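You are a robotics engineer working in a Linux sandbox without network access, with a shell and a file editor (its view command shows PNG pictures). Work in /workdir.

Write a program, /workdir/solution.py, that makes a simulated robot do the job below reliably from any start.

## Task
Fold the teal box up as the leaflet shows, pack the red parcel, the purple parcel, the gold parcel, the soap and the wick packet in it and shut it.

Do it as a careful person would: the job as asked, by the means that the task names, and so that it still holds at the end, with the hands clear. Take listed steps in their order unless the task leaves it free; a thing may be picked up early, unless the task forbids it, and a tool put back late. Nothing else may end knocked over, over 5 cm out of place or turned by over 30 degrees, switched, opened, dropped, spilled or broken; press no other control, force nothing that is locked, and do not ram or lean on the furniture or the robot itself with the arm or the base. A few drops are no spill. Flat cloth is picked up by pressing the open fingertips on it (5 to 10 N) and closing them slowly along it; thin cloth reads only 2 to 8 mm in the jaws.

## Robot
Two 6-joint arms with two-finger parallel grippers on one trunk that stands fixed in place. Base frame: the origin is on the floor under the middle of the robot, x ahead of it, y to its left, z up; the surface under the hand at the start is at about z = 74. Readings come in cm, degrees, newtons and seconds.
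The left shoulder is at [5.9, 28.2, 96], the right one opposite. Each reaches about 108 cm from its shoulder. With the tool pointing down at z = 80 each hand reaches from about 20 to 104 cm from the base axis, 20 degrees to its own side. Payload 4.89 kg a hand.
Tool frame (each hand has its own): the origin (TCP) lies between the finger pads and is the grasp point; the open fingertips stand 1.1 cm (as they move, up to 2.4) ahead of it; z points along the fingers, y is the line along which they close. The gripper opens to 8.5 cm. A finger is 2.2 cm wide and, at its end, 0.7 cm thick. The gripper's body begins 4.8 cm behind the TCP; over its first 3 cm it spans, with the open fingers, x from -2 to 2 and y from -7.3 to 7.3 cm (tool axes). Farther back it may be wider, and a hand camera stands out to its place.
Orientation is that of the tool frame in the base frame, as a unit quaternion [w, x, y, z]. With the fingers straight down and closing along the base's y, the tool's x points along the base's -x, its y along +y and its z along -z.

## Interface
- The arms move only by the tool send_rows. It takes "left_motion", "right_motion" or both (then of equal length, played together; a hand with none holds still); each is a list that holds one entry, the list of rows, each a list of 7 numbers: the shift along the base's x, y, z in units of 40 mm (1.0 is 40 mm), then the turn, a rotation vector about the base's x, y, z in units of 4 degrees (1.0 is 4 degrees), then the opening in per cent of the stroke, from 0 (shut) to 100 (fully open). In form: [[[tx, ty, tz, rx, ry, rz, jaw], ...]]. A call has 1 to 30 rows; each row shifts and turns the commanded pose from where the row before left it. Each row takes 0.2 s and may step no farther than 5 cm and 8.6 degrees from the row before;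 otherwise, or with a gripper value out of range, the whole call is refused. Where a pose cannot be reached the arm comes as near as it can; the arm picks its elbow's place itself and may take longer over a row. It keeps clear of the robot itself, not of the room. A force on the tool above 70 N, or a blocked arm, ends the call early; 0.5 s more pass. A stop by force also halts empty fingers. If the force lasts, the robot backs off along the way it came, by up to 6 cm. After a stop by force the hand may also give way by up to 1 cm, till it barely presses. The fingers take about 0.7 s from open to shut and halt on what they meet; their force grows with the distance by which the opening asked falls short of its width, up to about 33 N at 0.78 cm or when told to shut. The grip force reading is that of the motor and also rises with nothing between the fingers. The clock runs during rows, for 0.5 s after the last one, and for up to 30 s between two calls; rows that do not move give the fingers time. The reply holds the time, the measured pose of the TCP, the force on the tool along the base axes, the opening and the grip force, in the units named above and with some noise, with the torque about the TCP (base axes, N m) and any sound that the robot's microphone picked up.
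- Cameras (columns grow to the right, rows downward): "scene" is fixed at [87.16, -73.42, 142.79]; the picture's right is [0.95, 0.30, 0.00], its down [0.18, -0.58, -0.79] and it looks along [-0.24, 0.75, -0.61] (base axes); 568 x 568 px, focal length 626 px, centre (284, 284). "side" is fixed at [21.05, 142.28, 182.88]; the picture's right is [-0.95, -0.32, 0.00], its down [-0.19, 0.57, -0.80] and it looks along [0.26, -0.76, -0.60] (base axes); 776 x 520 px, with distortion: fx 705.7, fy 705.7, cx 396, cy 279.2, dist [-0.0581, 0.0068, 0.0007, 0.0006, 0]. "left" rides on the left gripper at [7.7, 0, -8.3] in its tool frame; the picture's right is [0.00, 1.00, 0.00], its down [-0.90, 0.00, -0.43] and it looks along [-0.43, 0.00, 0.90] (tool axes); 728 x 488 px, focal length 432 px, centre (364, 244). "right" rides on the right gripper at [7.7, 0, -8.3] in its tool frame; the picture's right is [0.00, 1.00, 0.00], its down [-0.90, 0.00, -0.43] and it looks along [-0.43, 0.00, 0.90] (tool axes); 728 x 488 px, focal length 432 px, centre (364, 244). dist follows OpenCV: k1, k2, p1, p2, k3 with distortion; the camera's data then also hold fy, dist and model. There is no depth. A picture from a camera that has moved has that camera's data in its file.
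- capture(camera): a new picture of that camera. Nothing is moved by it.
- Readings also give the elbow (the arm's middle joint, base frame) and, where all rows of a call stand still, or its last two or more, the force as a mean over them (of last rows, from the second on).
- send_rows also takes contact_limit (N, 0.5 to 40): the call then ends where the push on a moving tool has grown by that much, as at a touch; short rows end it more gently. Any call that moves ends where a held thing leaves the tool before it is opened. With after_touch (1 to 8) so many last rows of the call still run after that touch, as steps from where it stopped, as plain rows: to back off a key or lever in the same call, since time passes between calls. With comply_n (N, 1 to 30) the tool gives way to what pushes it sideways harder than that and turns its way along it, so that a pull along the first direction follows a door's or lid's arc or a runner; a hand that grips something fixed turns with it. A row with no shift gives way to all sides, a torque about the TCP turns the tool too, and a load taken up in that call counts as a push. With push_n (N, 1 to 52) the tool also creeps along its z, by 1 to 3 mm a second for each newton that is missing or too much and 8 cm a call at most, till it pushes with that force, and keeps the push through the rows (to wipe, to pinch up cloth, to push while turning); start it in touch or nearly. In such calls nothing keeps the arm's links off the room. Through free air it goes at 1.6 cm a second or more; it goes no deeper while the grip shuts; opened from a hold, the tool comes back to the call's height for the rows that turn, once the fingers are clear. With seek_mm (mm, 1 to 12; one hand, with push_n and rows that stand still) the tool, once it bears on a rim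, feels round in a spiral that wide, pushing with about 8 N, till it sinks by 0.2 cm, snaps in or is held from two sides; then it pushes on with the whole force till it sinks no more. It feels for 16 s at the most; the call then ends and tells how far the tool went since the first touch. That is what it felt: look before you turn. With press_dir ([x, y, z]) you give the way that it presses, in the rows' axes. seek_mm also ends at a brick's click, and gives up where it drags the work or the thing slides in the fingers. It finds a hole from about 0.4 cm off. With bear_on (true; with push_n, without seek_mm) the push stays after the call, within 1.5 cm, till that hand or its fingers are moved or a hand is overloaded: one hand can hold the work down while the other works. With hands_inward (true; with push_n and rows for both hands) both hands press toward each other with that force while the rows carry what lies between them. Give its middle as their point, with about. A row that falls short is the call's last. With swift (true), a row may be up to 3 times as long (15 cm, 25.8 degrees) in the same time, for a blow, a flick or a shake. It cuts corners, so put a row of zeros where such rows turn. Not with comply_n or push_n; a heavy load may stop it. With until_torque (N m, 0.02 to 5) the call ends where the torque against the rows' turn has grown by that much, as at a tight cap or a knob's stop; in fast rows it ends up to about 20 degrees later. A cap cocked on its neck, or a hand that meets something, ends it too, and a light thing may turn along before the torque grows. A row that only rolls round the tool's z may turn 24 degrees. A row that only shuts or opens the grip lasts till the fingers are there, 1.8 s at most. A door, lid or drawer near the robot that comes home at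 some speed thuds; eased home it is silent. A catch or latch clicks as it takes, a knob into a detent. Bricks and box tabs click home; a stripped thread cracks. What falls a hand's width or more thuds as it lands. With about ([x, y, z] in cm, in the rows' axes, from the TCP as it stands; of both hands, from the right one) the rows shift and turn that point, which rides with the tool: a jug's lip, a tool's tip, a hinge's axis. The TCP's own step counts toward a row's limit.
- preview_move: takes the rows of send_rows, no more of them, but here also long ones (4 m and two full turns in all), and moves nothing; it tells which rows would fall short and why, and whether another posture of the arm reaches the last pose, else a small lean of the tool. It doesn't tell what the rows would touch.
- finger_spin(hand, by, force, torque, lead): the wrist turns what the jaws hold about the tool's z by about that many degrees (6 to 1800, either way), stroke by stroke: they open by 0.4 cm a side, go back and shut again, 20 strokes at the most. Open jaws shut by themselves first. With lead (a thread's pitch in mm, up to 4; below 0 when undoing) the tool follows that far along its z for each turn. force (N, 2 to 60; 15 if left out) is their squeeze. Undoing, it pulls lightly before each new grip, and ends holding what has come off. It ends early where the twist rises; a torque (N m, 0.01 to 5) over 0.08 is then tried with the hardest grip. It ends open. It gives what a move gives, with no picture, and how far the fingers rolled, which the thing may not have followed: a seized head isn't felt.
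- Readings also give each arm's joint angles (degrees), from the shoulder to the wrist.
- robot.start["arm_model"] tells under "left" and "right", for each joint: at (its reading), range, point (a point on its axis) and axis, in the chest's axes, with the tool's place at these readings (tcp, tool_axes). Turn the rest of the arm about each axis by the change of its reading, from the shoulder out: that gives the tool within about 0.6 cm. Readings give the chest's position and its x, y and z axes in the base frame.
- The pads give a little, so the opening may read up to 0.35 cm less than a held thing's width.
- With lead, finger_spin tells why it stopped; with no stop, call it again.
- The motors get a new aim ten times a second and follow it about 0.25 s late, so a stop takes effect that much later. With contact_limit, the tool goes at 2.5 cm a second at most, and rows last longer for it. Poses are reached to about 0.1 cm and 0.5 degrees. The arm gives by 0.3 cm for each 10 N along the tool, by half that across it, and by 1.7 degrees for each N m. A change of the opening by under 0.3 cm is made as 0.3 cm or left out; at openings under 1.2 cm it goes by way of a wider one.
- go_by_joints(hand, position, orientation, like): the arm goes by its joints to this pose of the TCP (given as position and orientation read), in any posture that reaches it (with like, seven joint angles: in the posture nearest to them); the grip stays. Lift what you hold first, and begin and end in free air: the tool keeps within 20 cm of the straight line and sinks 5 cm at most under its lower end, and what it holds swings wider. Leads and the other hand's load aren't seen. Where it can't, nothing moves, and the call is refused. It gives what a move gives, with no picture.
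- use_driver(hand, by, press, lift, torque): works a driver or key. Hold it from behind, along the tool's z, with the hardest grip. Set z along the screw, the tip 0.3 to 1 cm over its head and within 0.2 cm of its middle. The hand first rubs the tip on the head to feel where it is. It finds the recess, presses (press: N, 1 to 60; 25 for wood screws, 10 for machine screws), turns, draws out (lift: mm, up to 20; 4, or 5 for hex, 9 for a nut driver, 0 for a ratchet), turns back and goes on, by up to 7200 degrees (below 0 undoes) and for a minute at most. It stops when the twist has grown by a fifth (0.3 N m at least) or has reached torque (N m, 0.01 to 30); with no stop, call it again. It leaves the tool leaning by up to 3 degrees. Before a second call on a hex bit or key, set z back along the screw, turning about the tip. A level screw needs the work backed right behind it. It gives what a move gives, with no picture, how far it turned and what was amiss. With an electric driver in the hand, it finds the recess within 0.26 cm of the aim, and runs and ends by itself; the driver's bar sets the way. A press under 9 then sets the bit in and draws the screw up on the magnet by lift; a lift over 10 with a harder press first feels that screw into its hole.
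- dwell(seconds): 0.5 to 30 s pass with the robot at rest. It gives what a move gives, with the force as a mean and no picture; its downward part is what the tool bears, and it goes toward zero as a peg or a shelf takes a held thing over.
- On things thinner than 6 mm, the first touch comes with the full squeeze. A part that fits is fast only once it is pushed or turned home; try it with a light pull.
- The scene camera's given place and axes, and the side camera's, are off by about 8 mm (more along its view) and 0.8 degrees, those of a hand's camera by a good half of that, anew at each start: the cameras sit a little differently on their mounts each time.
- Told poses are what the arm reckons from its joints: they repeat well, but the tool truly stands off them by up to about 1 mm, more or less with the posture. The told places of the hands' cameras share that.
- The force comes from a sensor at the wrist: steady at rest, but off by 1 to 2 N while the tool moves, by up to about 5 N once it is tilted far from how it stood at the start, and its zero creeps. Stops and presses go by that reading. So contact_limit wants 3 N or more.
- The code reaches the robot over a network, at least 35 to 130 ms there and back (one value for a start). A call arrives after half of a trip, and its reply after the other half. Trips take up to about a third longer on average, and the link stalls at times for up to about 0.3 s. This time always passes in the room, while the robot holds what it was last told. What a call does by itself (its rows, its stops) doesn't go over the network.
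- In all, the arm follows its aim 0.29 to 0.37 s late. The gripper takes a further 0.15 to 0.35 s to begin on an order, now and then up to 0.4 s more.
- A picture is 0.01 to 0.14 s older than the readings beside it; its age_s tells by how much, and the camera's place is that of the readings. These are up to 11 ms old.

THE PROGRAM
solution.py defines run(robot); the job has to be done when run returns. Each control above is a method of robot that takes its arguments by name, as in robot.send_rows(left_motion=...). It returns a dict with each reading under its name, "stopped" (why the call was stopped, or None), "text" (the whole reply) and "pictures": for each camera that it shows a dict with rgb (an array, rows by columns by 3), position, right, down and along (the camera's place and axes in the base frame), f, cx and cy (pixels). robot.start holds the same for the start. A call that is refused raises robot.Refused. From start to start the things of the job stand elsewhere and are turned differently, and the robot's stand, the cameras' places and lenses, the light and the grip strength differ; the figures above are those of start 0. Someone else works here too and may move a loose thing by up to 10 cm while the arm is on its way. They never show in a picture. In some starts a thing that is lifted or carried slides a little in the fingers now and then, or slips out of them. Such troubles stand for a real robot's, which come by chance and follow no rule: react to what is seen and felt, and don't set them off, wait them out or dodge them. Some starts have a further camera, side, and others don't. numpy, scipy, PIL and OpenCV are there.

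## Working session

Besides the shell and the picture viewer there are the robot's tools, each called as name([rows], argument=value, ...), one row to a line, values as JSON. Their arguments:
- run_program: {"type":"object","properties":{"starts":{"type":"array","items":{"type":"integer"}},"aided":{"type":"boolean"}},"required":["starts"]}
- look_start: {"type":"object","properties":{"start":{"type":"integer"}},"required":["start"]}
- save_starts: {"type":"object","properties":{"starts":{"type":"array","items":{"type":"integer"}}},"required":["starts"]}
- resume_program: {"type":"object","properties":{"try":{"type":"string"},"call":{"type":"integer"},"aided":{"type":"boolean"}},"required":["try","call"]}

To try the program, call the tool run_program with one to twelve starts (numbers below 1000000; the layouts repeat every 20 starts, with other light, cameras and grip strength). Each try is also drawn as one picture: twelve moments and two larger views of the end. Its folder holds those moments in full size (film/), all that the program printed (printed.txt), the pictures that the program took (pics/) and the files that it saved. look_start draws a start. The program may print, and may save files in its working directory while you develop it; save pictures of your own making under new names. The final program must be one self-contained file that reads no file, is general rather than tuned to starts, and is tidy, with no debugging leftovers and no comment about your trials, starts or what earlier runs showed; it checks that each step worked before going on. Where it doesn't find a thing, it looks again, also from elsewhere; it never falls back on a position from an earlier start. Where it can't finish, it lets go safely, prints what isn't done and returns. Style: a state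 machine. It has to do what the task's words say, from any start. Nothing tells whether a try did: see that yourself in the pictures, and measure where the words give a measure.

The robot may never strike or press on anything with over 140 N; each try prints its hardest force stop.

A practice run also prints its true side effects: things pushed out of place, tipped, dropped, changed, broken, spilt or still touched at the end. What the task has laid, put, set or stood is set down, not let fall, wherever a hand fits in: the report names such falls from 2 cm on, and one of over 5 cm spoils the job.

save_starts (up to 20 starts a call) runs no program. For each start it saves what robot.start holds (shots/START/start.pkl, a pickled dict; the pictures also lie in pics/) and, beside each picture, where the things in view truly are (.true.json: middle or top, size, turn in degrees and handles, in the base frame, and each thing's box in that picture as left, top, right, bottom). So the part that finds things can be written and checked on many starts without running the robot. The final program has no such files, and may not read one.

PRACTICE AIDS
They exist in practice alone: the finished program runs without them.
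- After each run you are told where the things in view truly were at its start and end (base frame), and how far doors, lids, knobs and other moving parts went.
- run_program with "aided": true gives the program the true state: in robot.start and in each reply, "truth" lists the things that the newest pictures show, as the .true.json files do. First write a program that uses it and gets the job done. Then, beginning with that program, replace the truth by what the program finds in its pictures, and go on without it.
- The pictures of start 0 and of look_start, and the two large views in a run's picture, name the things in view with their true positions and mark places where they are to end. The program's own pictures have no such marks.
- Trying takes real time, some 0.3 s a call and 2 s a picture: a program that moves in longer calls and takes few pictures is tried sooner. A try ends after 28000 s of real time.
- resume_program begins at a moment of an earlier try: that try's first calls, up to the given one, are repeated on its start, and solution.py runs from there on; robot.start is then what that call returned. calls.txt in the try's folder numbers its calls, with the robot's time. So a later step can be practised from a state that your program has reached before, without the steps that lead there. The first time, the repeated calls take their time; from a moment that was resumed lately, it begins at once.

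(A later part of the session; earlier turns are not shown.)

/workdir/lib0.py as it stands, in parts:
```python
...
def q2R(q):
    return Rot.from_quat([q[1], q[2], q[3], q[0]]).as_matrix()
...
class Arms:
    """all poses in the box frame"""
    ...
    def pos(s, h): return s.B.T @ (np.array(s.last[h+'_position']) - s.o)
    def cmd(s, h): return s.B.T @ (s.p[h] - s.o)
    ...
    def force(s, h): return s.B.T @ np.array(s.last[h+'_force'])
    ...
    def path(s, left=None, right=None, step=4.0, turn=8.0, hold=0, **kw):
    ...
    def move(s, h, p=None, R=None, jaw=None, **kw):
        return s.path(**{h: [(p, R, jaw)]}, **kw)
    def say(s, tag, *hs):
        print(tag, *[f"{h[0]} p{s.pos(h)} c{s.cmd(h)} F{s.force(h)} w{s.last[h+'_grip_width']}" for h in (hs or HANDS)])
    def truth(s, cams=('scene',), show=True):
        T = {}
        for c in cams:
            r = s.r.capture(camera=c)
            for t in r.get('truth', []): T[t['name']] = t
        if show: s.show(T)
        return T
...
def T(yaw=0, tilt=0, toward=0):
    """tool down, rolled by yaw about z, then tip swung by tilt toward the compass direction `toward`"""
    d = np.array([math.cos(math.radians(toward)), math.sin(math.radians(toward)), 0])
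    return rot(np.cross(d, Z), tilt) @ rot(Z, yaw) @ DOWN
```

run_program(starts=[1], aided=true)

```text
start 1: the program ran to its end; ended at 62 s after 43 calls; force stops 0; side effects: gift pack is still touched; picture: runs/006_start1/film.png
truly, at the start (base frame, cm): teal box middle [65.1, -3.3, 74.1], turned 1.0 degrees; red parcel middle [58.5, -38.3, 75.7], turned -74.0 degrees; teal box inside top [65.1, -3.1, 74.3], turned 1.0 degrees; purple parcel middle [76.4, -32.8, 75.7], turned -113.0 degrees; gold parcel middle [68.7, 54.3, 75.7], turned -157.0 degrees; soap middle [87.5, -40.4, 75.5], turned 32.0 degrees; wick packet middle [83.3, 38.5, 75.5], turned 47.0 degrees; teal box inner wall middle [65.5, -21.4, 74.1], turned to 0.0 degrees (shut 90.0, open 0.0); teal box left front ear middle [50.8, -16.4, 74.1], turned to 0.0 degrees (shut 90.0, open 0.0); teal box wall top middle [65.5, -18.7, 74.1], turned to -0.0 degrees (shut 90.0, open 0.0); teal box front wall middle [65.4, -15.9, 74.1], turned to -0.0 degrees (shut 90.0, open 0.0); teal box lid middle [64.5, 21.5, 74.1], turned to 0.0 degrees (shut 90.0, open 0.0); teal box left lid wing middle [50.8, 21.5, 74.1], turned to 0.0 degrees (shut 90.0, open 0.0); teal box lid flap middle [64.2, 33.1, 74.1], turned to 0.0 degrees (shut 90.0, open 0.0); teal box back wall middle [64.8, 9.4, 74.1], turned to -0.0 degrees (shut 90.0, open 0.0); teal box left back ear middle [50.2, 9.0, 74.1], turned to 0.0 degrees (shut 90.0, open 0.0)
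truly, at the end (base frame, cm): teal box middle [64.9, -3.5, 74.1], turned 0.0 degrees; red parcel middle [58.5, -38.3, 75.7], turned -74.0 degrees; teal box inside top [64.9, -3.3, 74.3], turned 0.0 degrees; purple parcel middle [76.4, -32.8, 75.7], turned -113.0 degrees; gold parcel middle [68.7, 54.3, 75.7], turned -157.0 degrees; soap middle [87.5, -40.4, 75.5], turned 32.0 degrees; wick packet middle [83.3, 38.5, 75.5], turned 47.0 degrees; teal box back wall middle [64.9, 9.1, 74.2], turned to 0.2 degrees (shut 90.0, open 0.0); teal box right side middle [79.5, -3.5, 74.2], turned to 0.1 degrees (shut 90.0, open 0.0); teal box right front ear middle [79.5, -16.2, 74.2], turned to -0.0 degrees (shut 90.0, open 0.0); teal box left back ear middle [50.3, 9.0, 74.2], turned to 0.1 degrees (shut 90.0, open 0.0); teal box left side middle [50.3, -3.5, 74.2], turned to 0.2 degrees (shut 90.0, open 0.0); teal box lid middle [64.8, 21.2, 74.2], turned to -0.2 degrees (shut 90.0, open 0.0); teal box right back ear middle [79.5, 9.1, 74.2], turned to 0.1 degrees (shut 90.0, open 0.0); teal box left lid wing middle [51.2, 21.5, 74.2], turned to 0.0 degrees (shut 90.0, open 0.0); teal box front wall middle [64.9, -16.1, 74.2], turned to -0.0 degrees (shut 90.0, open 0.0)
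truly, parts that move: teal box inner wall turns from 90 (shut) to 0 (open) degrees: 0 at the start, 0 to 0 on the way, -0 at the end; teal box left front ear turns from 90 (shut) to 0 (open) degrees: 0 at the start, 0 to 0 on the way, 0 at the end; teal box wall top turns from 90 (shut) to 0 (open) degrees: -0 at the start, -0 to -0 on the way, -0 at the end; teal box front wall turns from 90 (shut) to 0 (open) degrees: -0 at the start, -0 to -0 on the way, -0 at the end; teal box lid turns from 90 (shut) to 0 (open) degrees: 0 at the start, -0.2 to 0 on the way, -0.2 at the end; teal box left lid wing turns from 90 (shut) to 0 (open) degrees: 0 at the start, 0 to 0 on the way, 0 at the end; teal box lid flap turns from 90 (shut) to 0 (open) degrees: 0 at the start, 0 to 0 on the way, 0 at the end; teal box back wall turns from 90 (shut) to 0 (open) degrees: -0 at the start, -0 to 0.2 on the way, 0.2 at the end
 2.72] F[-8.28  5.1  31.3 ] w0.0 r p[18.86 -5.98  6.06] c[19. -6.  6.] F[-0.61 -0.29  0.4 ] w0.0
pad
STOP stopped in row 9 (right hand): the force on the tool changed by as much as was asked; the 
down r p[13.59 -5.94  1.38] c[13.59 -5.94  1.38] F[-1.21 -0.47  2.1 ] w8.53
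edge r p[12.8  -6.02  1.44] c[12.8  -6.02  1.44] F[ 6.01  0.15 -0.6 ] w8.53
k 0 r p[12.76 -6.04  1.75] c[12.76 -6.04  1.75] F[ 4.81  0.38 -1.  ] w8.53
   T (array([0. , 0. , 0.1]), 1.0, 0) {'right side': 4.3}
k 1 r p[12.75 -6.03  2.03] c[12.75 -6.03  2.03] F[ 5.86 -1.74 -2.1 ] w8.53
   T (array([0. , 0. , 0.1]), 1.0, 0) {'right side': 7.8}
k 2 r p[12.49 -6.    2.59] c[12.49 -6.    2.59] F[-0.9   0.02  0.  ] w8.53
   T (array([0. , 0. , 0.1]), 1.0, 0) {}
free r p[13.5  -5.95  6.54] c[13.49 -6.    6.59] F[-0.6  -0.19  0.1 ] w8.53
   T (array([0. , 0. , 0.1]), 1.0, 0) {}
side
STOP stopped in row 10 (right hand): the force on the tool changed by as much as was asked; the
down r p[18.62 -5.95  2.37] c[18.62 -5.95  2.37] F[-0.11 -0.6   1.8 ] w0.0
edge r p[17.98 -6.17  2.48] c[17.98 -6.17  2.48] F[12.74 -2.61 -0.2 ] w0.0
k 0 r p[17.92 -6.21  2.86] c[17.92 -6.21  2.86] F[12.24 -2.6  -2.2 ] w0.0
   T (array([-0.1, -0.1,  0.1]), 1.0, 0) {'right side': 5.7}
k 1 r p[17.86 -6.22  3.18] c[17.86 -6.22  3.18] F[10.71 -3.96 -2.3 ] w0.0
   T (array([-0.1, -0.1,  0.1]), 1.0, 0) {'right side': 8.8}
k 2 r p[17.37 -6.02  3.6 ] c[17.37 -6.02  3.6 ] F[-0.11 -0.4   0.  ] w0.0
   T (array([-0.1, -0.1,  0.1]), 1.0, 0) {}
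free r p[18.46 -6.    7.6 ] c[18.37 -6.02  7.6 ] F[-0.8   0.12 -0.3 ] w0.0
   T (array([-0.1, -0.1,  0.1]), 1.0, 0) {}
back
STOP stopped in row 10 (right hand): the force on the tool changed by as much as was asked; the
down r p[18.33 -5.97  2.38] c[18.33 -5.97  2.38] F[-1.4  -0.17  2.  ] w0.0
edge r p[17.24 -6.11  2.5 ] c[17.24 -6.11  2.5 ] F[11.68 -0.99  0.5 ] w0.0
k 0 r p[17.2  -6.14  2.8 ] c[17.2  -6.14  2.8 ] F[ 9.73 -3.04 -1.6 ] w0.0
   T (array([-0.1, -0.2,  0.1]), 0.0, 0) {'right side': 5.0}
k 1 r p[17.13 -6.16  3.14] c[17.13 -6.16  3.14] F[10.63 -3.16 -2.1 ] w0.0
   T (array([-0.2, -0.2,  0.1]), 0.0, 0) {'right side': 9.1}
k 2 r p[17.03 -6.17  3.57] c[17.03 -6.17  3.57] F[ 9.72 -3.24 -3.1 ] w0.0
   T (array([-0.2, -0.2,  0.1]), 0.0, 0) {'right side': 13.9}
k 3 r p[16.61 -5.99  3.98] c[16.61 -5.99  3.98] F[-0.4   0.11  0.  ] w0.0
   T (array([-0.2, -0.2,  0.1]), 0.0, 0) {}
free r p[17.55 -6.03  7.98] c[17.61 -5.99  7.98] F[-0.7   0.02 -0.2 ] w0.0
   T (array([-0.2, -0.2,  0.1]), 0.0, 0) {}
```

```bash
cd /workdir; cat lib0.py > solution.py; cat >> solution.py <<'EOF'

def run(robot):
    A = Arms(robot, [65.1,-3.3,74.], 1.4)
    A.path(left=[([3,2,20],T(0,25,-90),0),([3,2,3.6],)], right=[([19,-4,24],T(90),0),([19,-4,6.0],)])
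    A.path(left=[(None,)], hold=8, push_n=40, bear_on=True, press_dir=[0,0,-1]); A.say('hold')
    A.move('right',[18.3,-4,3.0])
    A.move('right',[18.3,-4,1.8],step=0.1,contact_limit=3);A.say('down','right')
    d=list(map(float,A.B@[-1,0,0]))
    A.path(right=[(None,)], hold=8, push_n=22, press_dir=d); A.say('edge','right')
    for k in range(9):
        A.move('right',A.cmd('right')+[0,0,0.4],step=0.15,push_n=22 if k<5 else 15, press_dir=d); A.say(f'k {k}','right')
        t=A.truth(('right',))
        if A.force('right')[0]<1.5 or t['teal box right side']['now']>45: break
    A.truth(('scene',))
EOF
```

```text
(no output)
```

run_program(starts=[1], aided=true)

```text
start 1: the program ran to its end; ended at 26 s after 24 calls; force stops 0; side effects: gift pack is still touched; picture: runs/007_start1/film.png
truly, at the start (base frame, cm): teal box middle [65.1, -3.3, 74.1], turned 1.0 degrees; red parcel middle [58.5, -38.3, 75.7], turned -74.0 degrees; teal box inside top [65.1, -3.1, 74.3], turned 1.0 degrees; purple parcel middle [76.4, -32.8, 75.7], turned -113.0 degrees; gold parcel middle [68.7, 54.3, 75.7], turned -157.0 degrees; soap middle [87.5, -40.4, 75.5], turned 32.0 degrees; wick packet middle [83.3, 38.5, 75.5], turned 47.0 degrees; teal box inner wall middle [65.5, -21.4, 74.1], turned to 0.0 degrees (shut 90.0, open 0.0); teal box left front ear middle [50.8, -16.4, 74.1], turned to 0.0 degrees (shut 90.0, open 0.0); teal box wall top middle [65.5, -18.7, 74.1], turned to -0.0 degrees (shut 90.0, open 0.0); teal box front wall middle [65.4, -15.9, 74.1], turned to -0.0 degrees (shut 90.0, open 0.0); teal box lid middle [64.5, 21.5, 74.1], turned to 0.0 degrees (shut 90.0, open 0.0); teal box left lid wing middle [50.8, 21.5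, 74.1], turned to 0.0 degrees (shut 90.0, open 0.0); teal box lid flap middle [64.2, 33.1, 74.1], turned to 0.0 degrees (shut 90.0, open 0.0); teal box back wall middle [64.8, 9.4, 74.1], turned to -0.0 degrees (shut 90.0, open 0.0); teal box left back ear middle [50.2, 9.0, 74.1], turned to 0.0 degrees (shut 90.0, open 0.0)
truly, at the end (base frame, cm): teal box middle [65.1, -3.3, 74.1], turned 1.0 degrees; red parcel middle [58.5, -38.3, 75.7], turned -74.0 degrees; teal box inside top [65.1, -3.1, 74.3], turned 1.0 degrees; purple parcel middle [76.4, -32.8, 75.7], turned -113.0 degrees; gold parcel middle [68.7, 54.3, 75.7], turned -157.0 degrees; soap middle [87.5, -40.4, 75.5], turned 32.0 degrees; wick packet middle [83.3, 38.5, 75.5], turned 47.0 degrees; teal box right side middle [79.6, -3.0, 74.8], turned to 15.6 degrees (shut 90.0, open 0.0); teal box right front ear middle [79.9, -15.7, 74.8], turned to -0.0 degrees (shut 90.0, open 0.0); teal box back wall middle [64.8, 9.3, 74.1], turned to 0.1 degrees (shut 90.0, open 0.0); teal box front wall middle [65.3, -15.9, 74.1], turned to 0.0 degrees (shut 90.0, open 0.0); teal box right back ear middle [79.3, 9.6, 74.8], turned to 0.1 degrees (shut 90.0, open 0.0); teal box wall top middle [65.4, -18.7, 74.2], turned to -0.0 degrees (shut 90.0, open 0.0); teal box left side middle [50.5, -3.6, 74.2], turned to 0.1 degrees (shut 90.0, open 0.0); teal box inner wall middle [65.5, -21.4, 74.2], turned to -0.0 degrees (shut 90.0, open 0.0); teal box left back ear middle [50.2, 9.0, 74.2], turned to 0.1 degrees (shut 90.0, open 0.0)
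truly, parts that move: teal box inner wall turns from 90 (shut) to 0 (open) degrees: 0 at the start, 0 to 0 on the way, -0 at the end; teal box left front ear turns from 90 (shut) to 0 (open) degrees: 0 at the start, 0 to 0 on the way, 0 at the end; teal box wall top turns from 90 (shut) to 0 (open) degrees: -0 at the start, -0 to -0 on the way, -0 at the end; teal box front wall turns from 90 (shut) to 0 (open) degrees: -0 at the start, -0 to -0 on the way, 0 at the end; teal box lid turns from 90 (shut) to 0 (open) degrees: 0 at the start, 0 to 0 on the way, 0 at the end; teal box left lid wing turns from 90 (shut) to 0 (open) degrees: 0 at the start, 0 to 0 on the way, 0 at the end; teal box lid flap turns from 90 (shut) to 0 (open) degrees: 0 at the start, 0 to 0 on the way, 0 at the end; teal box back wall turns from 90 (shut) to 0 (open) degrees: -0 at the start, -0 to 0.1 on the way, 0.1 at the end
hold l p[2.98 2.03 2.58] c[2.98 2.03 2.58] F[-10.7    4.06  39.6 ] w0.0 r p[18.93 -3.9   6.07] c[19. -4.  6.] F[-0.81 -0.48 -0.1 ] w0.0
STOP stopped in row 11 (right hand): the force on the tool changed by as much as was asked; the
down r p[18.38 -3.96  2.39] c[18.38 -3.96  2.39] F[-1.31 -0.27  1.3 ] w0.0
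edge r p[17.3  -3.95  2.66] c[17.3  -3.95  2.66] F[20.94  1.19 -0.2 ] w0.0
k 0 r p[17.27 -3.96  3.05] c[17.27 -3.96  3.05] F[20.74  1.29 -0.1 ] w0.0
   T (array([0. , 0. , 0.1]), 1.0, 0) {'right side': 7.8}
k 1 r p[17.18 -3.96  3.39] c[17.18 -3.96  3.39] F[21.45  1.68 -0.4 ] w0.0
   T (array([0. , 0. , 0.1]), 1.0, 0) {'right side': 12.1}
k 2 r p[17.12 -3.97  3.77] c[17.12 -3.97  3.77] F[19.33  1.03 -0.5 ] w0.0
   T (array([0. , 0. , 0.1]), 1.0, 0) {'right side': 16.7}
k 3 r p[16.97 -4.01  4.23] c[16.97 -4.01  4.23] F[16.83  0.89  0.2 ] w0.0
   T (array([0. , 0. , 0.1]), 1.0, 0) {'right side': 22.1}
k 4 r p[16.73 -4.    4.71] c[16.73 -4.    4.71] F[16.52  0.8   2.8 ] w0.0
   T (array([0. , 0. , 0.1]), 1.0, 0) {'right side': 28.5}
k 5 r p[16.64 -4.    4.97] c[16.64 -4.    4.97] F[12.8  -0.21  1.3 ] w0.0
   T (array([0. , 0. , 0.1]), 1.0, 0) {'right side': 32.0}
k 6 r p[16.46 -3.98  5.27] c[16.46 -3.98  5.27] F[10.89 -0.37  1.1 ] w0.0
   T (array([0. , 0. , 0.1]), 1.0, 0) {'right side': 36.3}
k 7 r p[16.21 -3.98  5.6 ] c[16.21 -3.98  5.6 ] F[ 8.88 -0.92  0.7 ] w0.0
   T (array([0. , 0. , 0.1]), 1.0, 0) {'right side': 39.8}
k 8 r p[15.64 -3.95  5.88] c[15.64 -3.95  5.88] F[-0.21 -0.39 -0.2 ] w0.0
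   T (array([0. , 0. , 0.1]), 1.0, 0) {'right side': 15.6}
   T (array([0. , 0. , 0.1]), 1.0, 0) {'right side': 15.6}
```

```bash
cd /workdir; cat lib0.py > solution.py; cat >> solution.py <<'EOF'

def run(robot):
    A = Arms(robot, [65.1,-3.3,74.], 1.4)
    A.path(left=[([-1,4,20],T(0,25,-90),0),([-1,4,3.6],)], right=[([19,-3,24],T(0),0),([19,-3,6.0],)])
    A.path(left=[(None,)], hold=8, push_n=40, bear_on=True, press_dir=[0,0,-1]); A.say('hold')
    A.move('right',[18.6,-3,3.0])
    A.move('right',[18.6,-3,1.8],step=0.1,contact_limit=3);A.say('down','right')
    d=list(map(float,A.B@[-1,0,0]))
    A.path(right=[(None,)], hold=6, push_n=22, press_dir=d); A.say('edge','right')
    A.move('right',A.cmd('right')+[0,0,2.0],step=0.2,push_n=22, press_dir=d); A.say('lift','right');A.truth(('right',))
    def at(th):
        a=np.radians(th)
        if th<=90: return [12.2+4.9*np.cos(a)+1.1+0.14*np.sin(a),-3,2.36+min(3.0,4.9*np.sin(a)-1.0)]
        r=3.8
        return [12.2+r*np.cos(a)+1.1+0.14*np.sin(a),-3,2.36+0.14+r*np.sin(a)-0.14*np.cos(a)]
    for th in (45,60,75,90):
        A.move('right',at(th),step=0.4,hold=2); A.say(f'th {th}','right');A.truth(('right',))
    for top in (90,105,120,135,150,165):
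        if top>90:
            A.path(right=[(at(t),) for t in range(75,top+1,5)],step=0.6,hold=2); A.say(f'th {top}','right');A.truth(('right',))
        A.path(right=[(at(t),) for t in range(top,89,-10)]+[([18,-3,5.4],)],step=0.6,hold=2); A.say(f'  free','right');A.truth(('right',))
    robot.dwell(seconds=20); A.truth(('right',))
    robot.dwell(seconds=30); A.truth(('right',))
    A.truth(('scene',))
EOF
```

```text
(no output)
```

run_program(starts=[1], aided=true)

```text
start 1: the program ran to its end; ended at 125 s after 42 calls; force stops 0; side effects: gift pack is still touched; picture: runs/008_start1/film.png
truly, at the start (base frame, cm): teal box middle [65.1, -3.3, 74.1], turned 1.0 degrees; red parcel middle [58.5, -38.3, 75.7], turned -74.0 degrees; teal box inside top [65.1, -3.1, 74.3], turned 1.0 degrees; purple parcel middle [76.4, -32.8, 75.7], turned -113.0 degrees; gold parcel middle [68.7, 54.3, 75.7], turned -157.0 degrees; soap middle [87.5, -40.4, 75.5], turned 32.0 degrees; wick packet middle [83.3, 38.5, 75.5], turned 47.0 degrees; teal box inner wall middle [65.5, -21.4, 74.1], turned to 0.0 degrees (shut 90.0, open 0.0); teal box left front ear middle [50.8, -16.4, 74.1], turned to 0.0 degrees (shut 90.0, open 0.0); teal box wall top middle [65.5, -18.7, 74.1], turned to -0.0 degrees (shut 90.0, open 0.0); teal box front wall middle [65.4, -15.9, 74.1], turned to -0.0 degrees (shut 90.0, open 0.0); teal box lid middle [64.5, 21.5, 74.1], turned to 0.0 degrees (shut 90.0, open 0.0); teal box left lid wing middle [50.8, 21.5, 74.1], turned to 0.0 degrees (shut 90.0, open 0.0); teal box lid flap middle [64.2, 33.1, 74.1], turned to 0.0 degrees (shut 90.0, open 0.0); teal box back wall middle [64.8, 9.4, 74.1], turned to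 -0.0 degrees (shut 90.0, open 0.0); teal box left back ear middle [50.2, 9.0, 74.1], turned to 0.0 degrees (shut 90.0, open 0.0)
truly, at the end (base frame, cm): teal box middle [65.2, -3.3, 74.1], turned 1.0 degrees; red parcel middle [58.5, -38.3, 75.7], turned -74.0 degrees; teal box inside top [65.2, -3.2, 74.3], turned 1.0 degrees; purple parcel middle [76.4, -32.8, 75.7], turned -113.0 degrees; gold parcel middle [68.7, 54.3, 75.7], turned -157.0 degrees; soap middle [87.5, -40.4, 75.5], turned 32.0 degrees; wick packet middle [83.3, 38.5, 75.5], turned 47.0 degrees; teal box right side middle [79.8, -3.1, 74.2], turned to 1.3 degrees (shut 90.0, open 0.0); teal box back wall middle [65.0, 9.3, 74.2], turned to 0.2 degrees (shut 90.0, open 0.0); teal box right front ear middle [80.0, -15.8, 74.2], turned to -0.0 degrees (shut 90.0, open 0.0); teal box left side middle [50.6, -3.6, 74.2], turned to 0.2 degrees (shut 90.0, open 0.0); teal box left back ear middle [50.4, 9.0, 74.2], turned to 0.2 degrees (shut 90.0, open 0.0); teal box right back ear middle [79.6, 9.5, 74.2], turned to 0.0 degrees (shut 90.0, open 0.0); teal box front wall middle [65.4, -16.0, 74.2], turned to 0.0 degrees (shut 90.0, open 0.0); teal box wall top middle [65.5, -18.7, 74.2], turned to -0.0 degrees (shut 90.0, open 0.0); leaflet middle [104.3, -6.3, 87.3], turned -104.0 degrees
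truly, parts that move: teal box inner wall turns from 90 (shut) to 0 (open) degrees: 0 at the start, 0 to 0 on the way, -0 at the end; teal box left front ear turns from 90 (shut) to 0 (open) degrees: 0 at the start, 0 to 0 on the way, 0 at the end; teal box wall top turns from 90 (shut) to 0 (open) degrees: -0 at the start, -0 to -0 on the way, -0 at the end; teal box front wall turns from 90 (shut) to 0 (open) degrees: -0 at the start, -0 to -0 on the way, 0 at the end; teal box lid turns from 90 (shut) to 0 (open) degrees: 0 at the start, -0.2 to 0 on the way, -0.2 at the end; teal box left lid wing turns from 90 (shut) to 0 (open) degrees: 0 at the start, 0 to 0 on the way, 0 at the end; teal box lid flap turns from 90 (shut) to 0 (open) degrees: 0 at the start, 0 to 0 on the way, 0 at the end; teal box back wall turns from 90 (shut) to 0 (open) degrees: -0 at the start, -0 to 0.2 on the way, 0.2 at the end
uch as was asked; the
down r p[18.62 -3.04  2.36] c[18.62 -3.04  2.36] F[-0.8   0.02  1.4 ] w0.0
edge r p[17.93 -3.2   2.65] c[17.93 -3.2   2.65] F[22.7  -0.15 -0.4 ] w0.0
lift r p[16.7  -3.04  4.34] c[16.7  -3.04  4.34] F[-0.29  0.31 -0.6 ] w0.0
   T (array([-0.1,  0. ,  0.1]), 1.0, 0) {'right side': 1.2}
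th 45 r p[16.85 -2.99  4.82] c[16.86 -3.    4.82] F[-0.52 -0.69 -0.3 ] w0.0
   T (array([-0.1,  0. ,  0.1]), 1.0, 0) {'right side': 1.2}
th 60 r p[15.88 -2.95  5.41] c[15.87 -3.    5.36] F[-0.21 -0.3  -0.3 ] w0.0
   T (array([-0.1,  0. ,  0.1]), 1.0, 0) {'right side': 1.2}
th 75 r p[14.68 -3.04  5.39] c[14.7  -3.    5.36] F[-0.3   0.11  0.4 ] w0.0
   T (array([-0.1,  0. ,  0.1]), 1.0, 0) {'right side': 1.2}
th 90 r p[13.4  -3.07  5.42] c[13.44 -3.    5.36] F[ 0.1 -0.   0.1] w0.0
   T (array([-0.1,  0. ,  0.1]), 1.0, 0) {'right side': 1.2}
  free r p[17.96 -3.05  5.45] c[18.  -3.   5.4] F[-1.1   0.03  0.1 ] w0.0
   T (array([-0.1,  0. ,  0.1]), 1.0, 0) {'right side': 1.2}
th 105 r p[12.45 -3.04  6.26] c[12.45 -3.    6.21] F[-0.1 -0.1  0.1] w0.0
   T (array([0. , 0. , 0.1]), 1.0, 0) {'right side': 1.2}
  free r p[17.95 -3.    5.49] c[18.  -3.   5.4] F[-1.39  0.23 -0.1 ] w0.0
   T (array([0. , 0. , 0.1]), 1.0, 0) {'right side': 1.2}
th 120 r p[11.41 -3.02  5.88] c[11.52 -3.    5.86] F[-0.4  -0.19 -0.3 ] w0.0
   T (array([0. , 0. , 0.1]), 1.0, 0) {'right side': 1.2}
  free r p[17.9  -3.06  5.46] c[18.  -3.   5.4] F[-1.21 -0.27  0.2 ] w0.0
   T (array([0. , 0. , 0.1]), 1.0, 0) {'right side': 1.2}
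th 135 r p[10.58 -3.04  5.33] c[10.71 -3.    5.29] F[-0.19  0.3   0.3 ] w0.0
   T (array([0. , 0. , 0.1]), 1.0, 0) {'right side': 1.2}
  free r p[17.88 -3.05  5.45] c[18.  -3.   5.4] F[-1.31 -0.47  0.  ] w0.0
   T (array([0. , 0. , 0.1]), 1.0, 0) {'right side': 1.2}
th 150 r p[ 9.93 -3.05  4.53] c[10.08 -3.    4.52] F[-0.8   0.02  0.5 ] w0.0
   T (array([0. , 0. , 0.1]), 1.0, 0) {'right side': 1.2}
  free r p[17.86 -3.08  5.48] c[18.  -3.   5.4] F[-1.   -0.18  0.  ] w0.0
   T (array([0. , 0. , 0.1]), 1.0, 0) {'right side': 1.2}
th 165 r p[ 9.53 -3.05  3.71] c[ 9.67 -3.    3.62] F[-0.1  0.2  0.3] w0.0
   T (array([0. , 0. , 0.1]), 1.0, 0) {'right side': 1.2}
  free r p[17.78 -3.02  5.45] c[18.  -3.   5.4] F[-0.72 -0.68  0.2 ] w0.0
   T (array([0. , 0. , 0.1]), 1.0, 0) {'right side': 1.3}
   T (array([ 0.1, -0. ,  0.1]), 1.0, 0) {'right side': 1.3}
   T (array([ 0.1, -0. ,  0.1]), 1.0, 0) {'right side': 1.3}
   T (array([ 0.1, -0. ,  0.1]), 1.0, 0) {'right side': 1.3}
```

```bash
cd /workdir; cat lib0.py > solution.py; cat >> solution.py <<'EOF'

def run(robot):
    A = Arms(robot, [65.1,-3.3,74.], 1.4)
    def ang():
        t=A.truth(('right',),False)['teal box right side']; return t['now']
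    def log(tag): print(tag,A.pos('right'),A.force('right'),ang())
    A.path(left=[([1,3,20],T(0,25,-90),0),([1,3,3.6],)], right=[([19,-3,24],T(0),0),([19,-3,6.0],)])
    A.path(left=[(None,)], hold=8, push_n=40, bear_on=True, press_dir=[0,0,-1]); A.say('hold')
    A.move('right',[18.5,-3,3.0])
    A.move('right',[18.5,-3,2.05],step=0.3,hold=2);log('down')
    A.move('right',[17.3,-3,2.05],step=0.3,hold=2);log('edge')
    for th in (5,10,15,20,30,40,50):
        a=np.radians(th); L=4.9-0.9
        A.move('right',[12.2+1.1+L*np.cos(a),-3,2.1+L*np.sin(a)+0.2*np.sin(a)],step=0.3,hold=2); log(f'arc {th}')
    A.move('right',A.cmd('right')+[3,0,0],hold=2); log('free')
    A.move('right',[19,-3,3.5],T(90,30,180))
    def at(th,r=3.8,phi=0):
        a=np.radians(th)
        R=T(90,phi,180)
        corner=np.array([12.2+r*np.cos(a)+0.14*np.sin(a),-3,0.14+r*np.sin(a)-0.14*np.cos(a)])
        lead=R@[0,1,0]; lead=lead*(-np.sign(lead[0]))
        return corner-2.36*R[:,2]-0.7*lead,R
    A.move('right',at(12,5.5,30)[0]); log('before')
    A.path(right=[at(14,4.4,30),at(25,4.4,30),at(35,4.4,30)],step=0.4,hold=2); log('under')
    A.path(right=[at(45,4.2,25),at(55,4.2,20),at(70,4.2,10)],step=0.4,hold=2); log('70')
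    for top,wait in ((90,0),(90,20),(105,0),(120,0),(135,0),(150,0)):
        A.path(right=[at(t,4.2) for t in range(75,top+1,5)],step=0.6,hold=2); log(f'th {top}')
        if wait: robot.dwell(seconds=wait);A.path(right=[(None,)],hold=2); log('waited')
        A.path(right=[at(t,4.2) for t in range(top,89,-10)]+[([18,-3,6.4],)],step=0.6,hold=2); log('  free')
    robot.dwell(seconds=20); log('later')
    A.truth(('scene',))
EOF
```

```text
(no output)
```

run_program(starts=[1], aided=true)

```text
start 1: the program ran to its end; ended at 125 s after 60 calls; force stops 0; side effects: gift pack is still touched; picture: runs/009_start1/film.png
truly, at the start (base frame, cm): teal box middle [65.1, -3.3, 74.1], turned 1.0 degrees; red parcel middle [58.5, -38.3, 75.7], turned -74.0 degrees; teal box inside top [65.1, -3.1, 74.3], turned 1.0 degrees; purple parcel middle [76.4, -32.8, 75.7], turned -113.0 degrees; gold parcel middle [68.7, 54.3, 75.7], turned -157.0 degrees; soap middle [87.5, -40.4, 75.5], turned 32.0 degrees; wick packet middle [83.3, 38.5, 75.5], turned 47.0 degrees; teal box inner wall middle [65.5, -21.4, 74.1], turned to 0.0 degrees (shut 90.0, open 0.0); teal box left front ear middle [50.8, -16.4, 74.1], turned to 0.0 degrees (shut 90.0, open 0.0); teal box wall top middle [65.5, -18.7, 74.1], turned to -0.0 degrees (shut 90.0, open 0.0); teal box front wall middle [65.4, -15.9, 74.1], turned to -0.0 degrees (shut 90.0, open 0.0); teal box lid middle [64.5, 21.5, 74.1], turned to 0.0 degrees (shut 90.0, open 0.0); teal box left lid wing middle [50.8, 21.5, 74.1], turned to 0.0 degrees (shut 90.0, open 0.0); teal box lid flap middle [64.2, 33.1, 74.1], turned to 0.0 degrees (shut 90.0, open 0.0); teal box back wall middle [64.8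, 9.4, 74.1], turned to -0.0 degrees (shut 90.0, open 0.0); teal box left back ear middle [50.2, 9.0, 74.1], turned to 0.0 degrees (shut 90.0, open 0.0)
truly, at the end (base frame, cm): teal box middle [65.2, -3.3, 74.1], turned 1.0 degrees; red parcel middle [58.5, -38.3, 75.7], turned -74.0 degrees; teal box inside top [65.2, -3.1, 74.3], turned 1.0 degrees; purple parcel middle [76.4, -32.8, 75.7], turned -113.0 degrees; gold parcel middle [68.7, 54.3, 75.7], turned -157.0 degrees; soap middle [87.5, -40.4, 75.5], turned 32.0 degrees; wick packet middle [83.3, 38.5, 75.5], turned 47.0 degrees; teal box right side middle [79.8, -3.0, 74.5], turned to 7.8 degrees (shut 90.0, open 0.0); teal box back wall middle [64.9, 9.3, 74.1], turned to 0.1 degrees (shut 90.0, open 0.0); teal box right front ear middle [80.0, -15.8, 74.5], turned to -0.0 degrees (shut 90.0, open 0.0); teal box front wall middle [65.5, -15.9, 74.1], turned to -0.0 degrees (shut 90.0, open 0.0); teal box left side middle [50.6, -3.6, 74.2], turned to 0.1 degrees (shut 90.0, open 0.0); teal box right back ear middle [79.5, 9.6, 74.5], turned to 0.1 degrees (shut 90.0, open 0.0); teal box left back ear middle [50.4, 9.0, 74.2], turned to 0.1 degrees (shut 90.0, open 0.0); teal box wall top middle [65.5, -18.7, 74.2], turned to -0.0 degrees (shut 90.0, open 0.0); leaflet middle [104.3, -6.3, 87.3], turned -104.0 degrees
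truly, parts that move: teal box inner wall turns from 90 (shut) to 0 (open) degrees: 0 at the start, 0 to 0 on the way, -0 at the end; teal box left front ear turns from 90 (shut) to 0 (open) degrees: 0 at the start, 0 to 0 on the way, 0 at the end; teal box wall top turns from 90 (shut) to 0 (open) degrees: -0 at the start, -0 to -0 on the way, -0 at the end; teal box front wall turns from 90 (shut) to 0 (open) degrees: -0 at the start, -0 to -0 on the way, -0 at the end; teal box lid turns from 90 (shut) to 0 (open) degrees: 0 at the start, 0 to 0 on the way, 0 at the end; teal box left lid wing turns from 90 (shut) to 0 (open) degrees: 0 at the start, 0 to 0 on the way, 0 at the end; teal box lid flap turns from 90 (shut) to 0 (open) degrees: 0 at the start, 0 to 0 on the way, 0 at the end; teal box back wall turns from 90 (shut) to 0 (open) degrees: -0 at the start, -0 to 0.1 on the way, 0.1 at the end
hold l p[1.   3.   2.57] c[1.   3.   2.57] F[-10.71   3.66  41.7 ] w0.0 r p[18.94 -3.04  6.1 ] c[19. -3.  6.] F[-0.41 -0.49  0.4 ] w0.0
down [18.5  -2.99  2.35] [-3.33 -1.22  6.5 ] 0.1
edge [18.04 -3.05  2.4 ] [21.54  1.27  1.1 ] 0.1
arc 5 [18.04 -3.08  2.69] [22.03  0.96 -0.5 ] 3.5
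arc 10 [17.96 -3.1   3.01] [20.64  1.4  -1.  ] 7.2
arc 15 [17.9  -3.14  3.35] [20.84  1.49 -1.3 ] 11.2
arc 20 [17.81 -3.16  3.7 ] [21.7  -0.23 -0.9 ] 15.5
arc 30 [17.5  -3.14  4.59] [19.38 -1.17  2.9 ] 26.6
arc 40 [16.38 -3.03  4.74] [ 0.2 -0.  -0.2] 7.7
arc 50 [15.97 -3.03  5.32] [-0.3   0.01 -0.5 ] 7.7
free [18.83 -3.01  5.29] [-0.52 -0.69 -0.4 ] 7.7
   >> ['right hand out of reach, approached as far as the arm can: row 8 (row 8: joint 3 at its end (1 is at the shoulder); short by 0.2 cm and 7.0 degrees)']
before [19.09 -3.14  3.51] [-0.81 -0.38  0.6 ] 7.7
under [17.5  -3.08  4.99] [-0.5   0.01  0.  ] 7.7
70 [14.69 -3.09  6.97] [-0.39  0.21 -0.5 ] 7.7
th 90 [12.85 -3.13  7.42] [-0.3   0.01  0.1 ] 7.7
  free [17.79 -3.12  7.11] [-0.7  -0.18 -0.5 ] 7.7
th 90 [12.84 -3.11  7.45] [-0.02 -0.7  -0.4 ] 7.7
waited [12.85 -3.12  7.44] [ 0.18 -0.7  -0.5 ] 7.7
  free [17.83 -3.16  7.18] [-0.7   0.12 -0.3 ] 7.7
th 105 [11.78 -3.12  7.35] [ 0.3  -0.21  0.  ] 7.7
  free [17.87 -3.17  7.25] [-0.7   0.12 -0.6 ] 7.7
th 120 [10.84 -3.14  7.02] [-0.41 -0.29 -0.3 ] 7.8
  free [17.9  -3.19  7.22] [-0.7  -0.18  0.1 ] 7.8
th 135 [ 9.97 -3.2   6.42] [ 0.3  -0.01  0.  ] 7.8
  free [17.89 -3.19  7.27] [-0.9  -0.18 -0.5 ] 7.8
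th 150 [ 9.26 -3.21  5.64] [ 0.28 -0.71 -0.1 ] 7.8
  free [17.96 -3.24  7.26] [-1.21 -0.37  0.1 ] 7.8
later [17.96 -3.24  7.26] [-1.21 -0.37  0.1 ] 7.8
   T (array([ 0.1, -0. ,  0.1]), 1.0, 0) {'right side': 7.8}
```

```bash
cd /workdir; cat lib0.py > solution.py; cat >> solution.py <<'EOF'

def run(robot):
    A = Arms(robot, [65.1,-3.3,74.], 1.4)
    def ang():
        t=A.truth(('right',),False)['teal box right side']; return t['now']
    def log(tag):
        w=np.degrees(Rot.from_matrix(q2R(A.last['right_orientation'])@A.R['right'].T).as_rotvec())
        print(tag,A.pos('right'),A.force('right'),ang(), w.round(1))
    A.path(left=[([1,3,20],T(0,25,-90),0),([1,3,3.6],)], right=[([19,-3,24],T(0),0),([19,-3,6.0],)])
    A.path(left=[(None,)], hold=8, push_n=40, bear_on=True, press_dir=[0,0,-1])
    A.move('right',[18.5,-3,3.0])
    A.move('right',[18.5,-3,2.05],step=0.3)
    A.move('right',[17.3,-3,2.05],step=0.3)
    def arc(th,L=4.0,z0=2.1):
        a=np.radians(th); return ([12.2+1.1+L*np.cos(a),-3,z0+(L+0.2)*np.sin(a)],)
    A.path(right=[arc(t) for t in (5,10,15,20,25,30)],step=0.3,hold=2); log('arc')
    A.move('right',A.cmd('right')+[2.5,0,-0.5],step=0.4,hold=2); log('free')
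    A.move('right',[18.6,-3,2.3],step=0.5)
    A.move('right',[17.6,-3,2.3],step=0.3,hold=2);log('edge')
    for p in ([17.45,-3,2.9],[17.25,-3,3.5],[16.9,-3,4.1],[16.4,-3,4.5],[15.7,-3,4.9],[14.8,-3,5.3]):
        A.move('right',p,step=0.3,hold=2);log('push')
    def at(th,r=3.8):
        a=np.radians(th)
        return ([12.2+r*np.cos(a)+1.1+0.14*np.sin(a),-3,2.36+0.14+r*np.sin(a)-0.14*np.cos(a)],)
    for top,wait in ((90,0),(90,20),(105,0),(120,0),(135,0),(150,0)):
        A.path(right=[at(t) for t in range(75,top+1,5)],step=0.6,hold=2); log(f'th {top}')
        if wait: robot.dwell(seconds=wait);A.path(right=[(None,)],hold=2); log('waited')
        A.path(right=[at(t) for t in range(top,89,-10)]+[([17.5,-3,5.6],)],step=0.6,hold=2); log('  free')
    robot.dwell(seconds=20); log('later')
    A.truth(('scene',))
EOF
```

```text
(no output)
```

run_program(starts=[1], aided=true)

```text
start 1: the program ran to its end; ended at 121 s after 54 calls; force stops 0; side effects: gift pack is still touched; picture: runs/010_start1/film.png
truly, at the start (base frame, cm): teal box middle [65.1, -3.3, 74.1], turned 1.0 degrees; red parcel middle [58.5, -38.3, 75.7], turned -74.0 degrees; teal box inside top [65.1, -3.1, 74.3], turned 1.0 degrees; purple parcel middle [76.4, -32.8, 75.7], turned -113.0 degrees; gold parcel middle [68.7, 54.3, 75.7], turned -157.0 degrees; soap middle [87.5, -40.4, 75.5], turned 32.0 degrees; wick packet middle [83.3, 38.5, 75.5], turned 47.0 degrees; teal box inner wall middle [65.5, -21.4, 74.1], turned to 0.0 degrees (shut 90.0, open 0.0); teal box left front ear middle [50.8, -16.4, 74.1], turned to 0.0 degrees (shut 90.0, open 0.0); teal box wall top middle [65.5, -18.7, 74.1], turned to -0.0 degrees (shut 90.0, open 0.0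); teal box front wall middle [65.4, -15.9, 74.1], turned to -0.0 degrees (shut 90.0, open 0.0); teal box lid middle [64.5, 21.5, 74.1], turned to 0.0 degrees (shut 90.0, open 0.0); teal box left lid wing middle [50.8, 21.5, 74.1], turned to 0.0 degrees (shut 90.0, open 0.0); teal box lid flap middle [64.2, 33.1, 74.1], turned to 0.0 degrees (shut 90.0, open 0.0); teal box back wall middle [64.8, 9.4, 74.1], turned to -0.0 degrees (shut 90.0, open 0.0); teal box left back ear middle [50.2, 9.0, 74.1], turned to 0.0 degrees (shut 90.0, open 0.0)
truly, at the end (base frame, cm): teal box middle [65.2, -3.3, 74.1], turned 1.0 degrees; red parcel middle [58.5, -38.3, 75.7], turned -74.0 degrees; teal box inside top [65.2, -3.2, 74.3], turned 1.0 degrees; purple parcel middle [76.4, -32.8, 75.7], turned -113.0 degrees; gold parcel middle [68.7, 54.3, 75.7], turned -157.0 degrees; soap middle [87.5, -40.4, 75.5], turned 32.0 degrees; wick packet middle [83.3, 38.5, 75.5], turned 47.0 degrees; teal box right side middle [77.9, -3.1, 76.6], turned to 77.3 degrees (shut 90.0, open 0.0); teal box back wall middle [64.9, 9.3, 74.1], turned to 0.1 degrees (shut 90.0, open 0.0); teal box right front ear middle [78.1, -15.9, 76.5], turned to -1.1 degrees (shut 90.0, open 0.0); teal box right back ear middle [77.7, 9.5, 76.5], turned to -1.2 degrees (shut 90.0, open 0.0); teal box front wall middle [65.4, -16.0, 74.1], turned to 0.0 degrees (shut 90.0, open 0.0); teal box left side middle [50.5, -3.6, 74.2], turned to 0.1 degrees (shut 90.0, open 0.0); teal box left back ear middle [50.3, 9.0, 74.2], turned to 0.1 degrees (shut 90.0, open 0.0); teal box wall top middle [65.4, -18.8, 74.2], turned to -0.0 degrees (shut 90.0, open 0.0); leaflet middle [104.3, -6.3, 87.3], turned -104.0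 degrees
truly, parts that move: teal box inner wall turns from 90 (shut) to 0 (open) degrees: 0 at the start, 0 to 0 on the way, -0 at the end; teal box left front ear turns from 90 (shut) to 0 (open) degrees: 0 at the start, 0 to 0 on the way, 0 at the end; teal box wall top turns from 90 (shut) to 0 (open) degrees: -0 at the start, -0 to -0 on the way, -0 at the end; teal box front wall turns from 90 (shut) to 0 (open) degrees: -0 at the start, -0 to -0 on the way, 0 at the end; teal box lid turns from 90 (shut) to 0 (open) degrees: 0 at the start, 0 to 0 on the way, 0 at the end; teal box left lid wing turns from 90 (shut) to 0 (open) degrees: 0 at the start, 0 to 0 on the way, 0 at the end; teal box lid flap turns from 90 (shut) to 0 (open) degrees: 0 at the start, 0 to 0 on the way, 0 at the end; teal box back wall turns from 90 (shut) to 0 (open) degrees: -0 at the start, -0 to 0.1 on the way, 0.1 at the end
arc [17.48 -3.16  4.64] [20.2  -0.09  3.5 ] 27.1 [ 0.  -1.5 -0. ]
free [19.23 -3.04  3.7 ] [-0.9   0.02 -0.3 ] 8.9 [ 0.  -0.1  0.1]
edge [17.95 -3.07  2.42] [13.97  2.86  1.3 ] 9.3 [ 0.1 -0.8 -0.1]
push [17.86 -3.06  2.97] [13.41  0.37  0.1 ] 15.7 [ 0.  -0.8 -0. ]
push [17.65 -3.06  3.57] [15.22  0.83  0.4 ] 23.3 [ 0.  -0.8 -0. ]
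push [17.28 -3.06  4.31] [14.81  0.34  2.4 ] 33.1 [ 0.  -0.9 -0. ]
push [16.86 -3.08  4.88] [16.22  0.7   6.9 ] 41.4 [ 0.  -0.9 -0. ]
push [15.89 -3.1   5.04] [ 8.09 -0.5   4.2 ] 57.5 [ 0.  -0.3 -0. ]
push [14.94 -3.06  5.39] [ 5.87 -1.24  3.1 ] 70.2 [-0.1 -0.3  0.1]
th 90 [13.49 -3.04  6.13] [ 3.52  0.81 -0.3 ] 88.2 [ 0.  -0.1  0.1]
  free [17.49 -3.11  5.51] [-1.21 -0.27 -0.3 ] 44.3 [ 0.  -0.1  0.1]
th 90 [13.51 -3.07  6.29] [3.51 0.41 0.6 ] 87.9 [ 0.  -0.2  0.1]
waited [13.5  -3.09  6.29] [3.   0.13 1.1 ] 88.2 [ 0.  -0.2  0.1]
  free [17.52 -3.08  5.53] [-1.31 -0.57  0.1 ] 51.0 [ 0.  -0.1  0.1]
th 105 [12.59 -3.07  6.18] [ 4.89 -0.42  0.5 ] 101.5 [ 0.  -0.3  0.1]
  free [17.54 -3.14  5.56] [-1.4   0.03  0.4 ] 55.0 [ 0.  -0.1  0.1]
th 120 [11.66 -3.11  5.91] [3.94 1.4  2.  ] 116.7 [ 0.1 -0.3  0.1]
  free [17.51 -3.13  5.51] [-1.2   0.03  0.  ] 62.0 [ 0.  -0.1  0.1]
th 135 [10.89 -3.14  5.43] [3.12 0.82 3.5 ] 130.9 [ 0.  -0.3  0.1]
  free [17.58 -3.15  5.55] [-1.    0.02  0.1 ] 70.0 [ 0.  -0.1  0.1]
th 150 [10.45 -3.15  4.98] [6.13 1.15 8.4 ] 140.4 [ 0.1 -0.6 -0. ]
  free [17.58 -3.15  5.55] [-1.22 -0.67  0.5 ] 77.3 [0.  0.  0.1]
later [17.58 -3.15  5.55] [-1.22 -0.67  0.5 ] 77.3 [0.  0.  0.1]
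   T (array([ 0.1, -0. ,  0.1]), 1.0, 0) {'right side': 77.3, 'right front ear': -1.1, 'right back ear': -1.2}
```

```bash
cd /workdir; tail -2 runs/010_start1/calls.txt
cat lib0.py > solution.py; cat >> solution.py <<'EOF'

def run(robot):
    A = Arms(robot, [65.1,-3.3,74.], 1.4)
    def ang():
        t=A.truth(('right',),False)['teal box right side']; return t['now']
    def log(tag): print(tag,A.pos('right'),A.force('right'),ang())
    def at(th,r=3.8):
        a=np.radians(th)
        return ([12.2+r*np.cos(a)+1.1+0.14*np.sin(a),-3,2.36+0.14+r*np.sin(a)-0.14*np.cos(a)],)
    for top,wait in ((135,1),(135,1),(135,2),(135,4)):
        A.path(right=[at(t) for t in range(75,top+1,5)],step=0.6,hold=2); log(f'th {top}')
        for i in range(wait): robot.dwell(seconds=30)
        A.path(right=[(None,)],hold=2); log('waited')
        A.path(right=[at(t) for t in range(top,89,-10)]+[([17.5,-3,5.6],)],step=0.6,hold=2); log('  free')
    robot.dwell(seconds=30); log('later')
    robot.dwell(seconds=30); log('later')
EOF
```

```text
53 120.4 s capture
54 120.5 s capture
```

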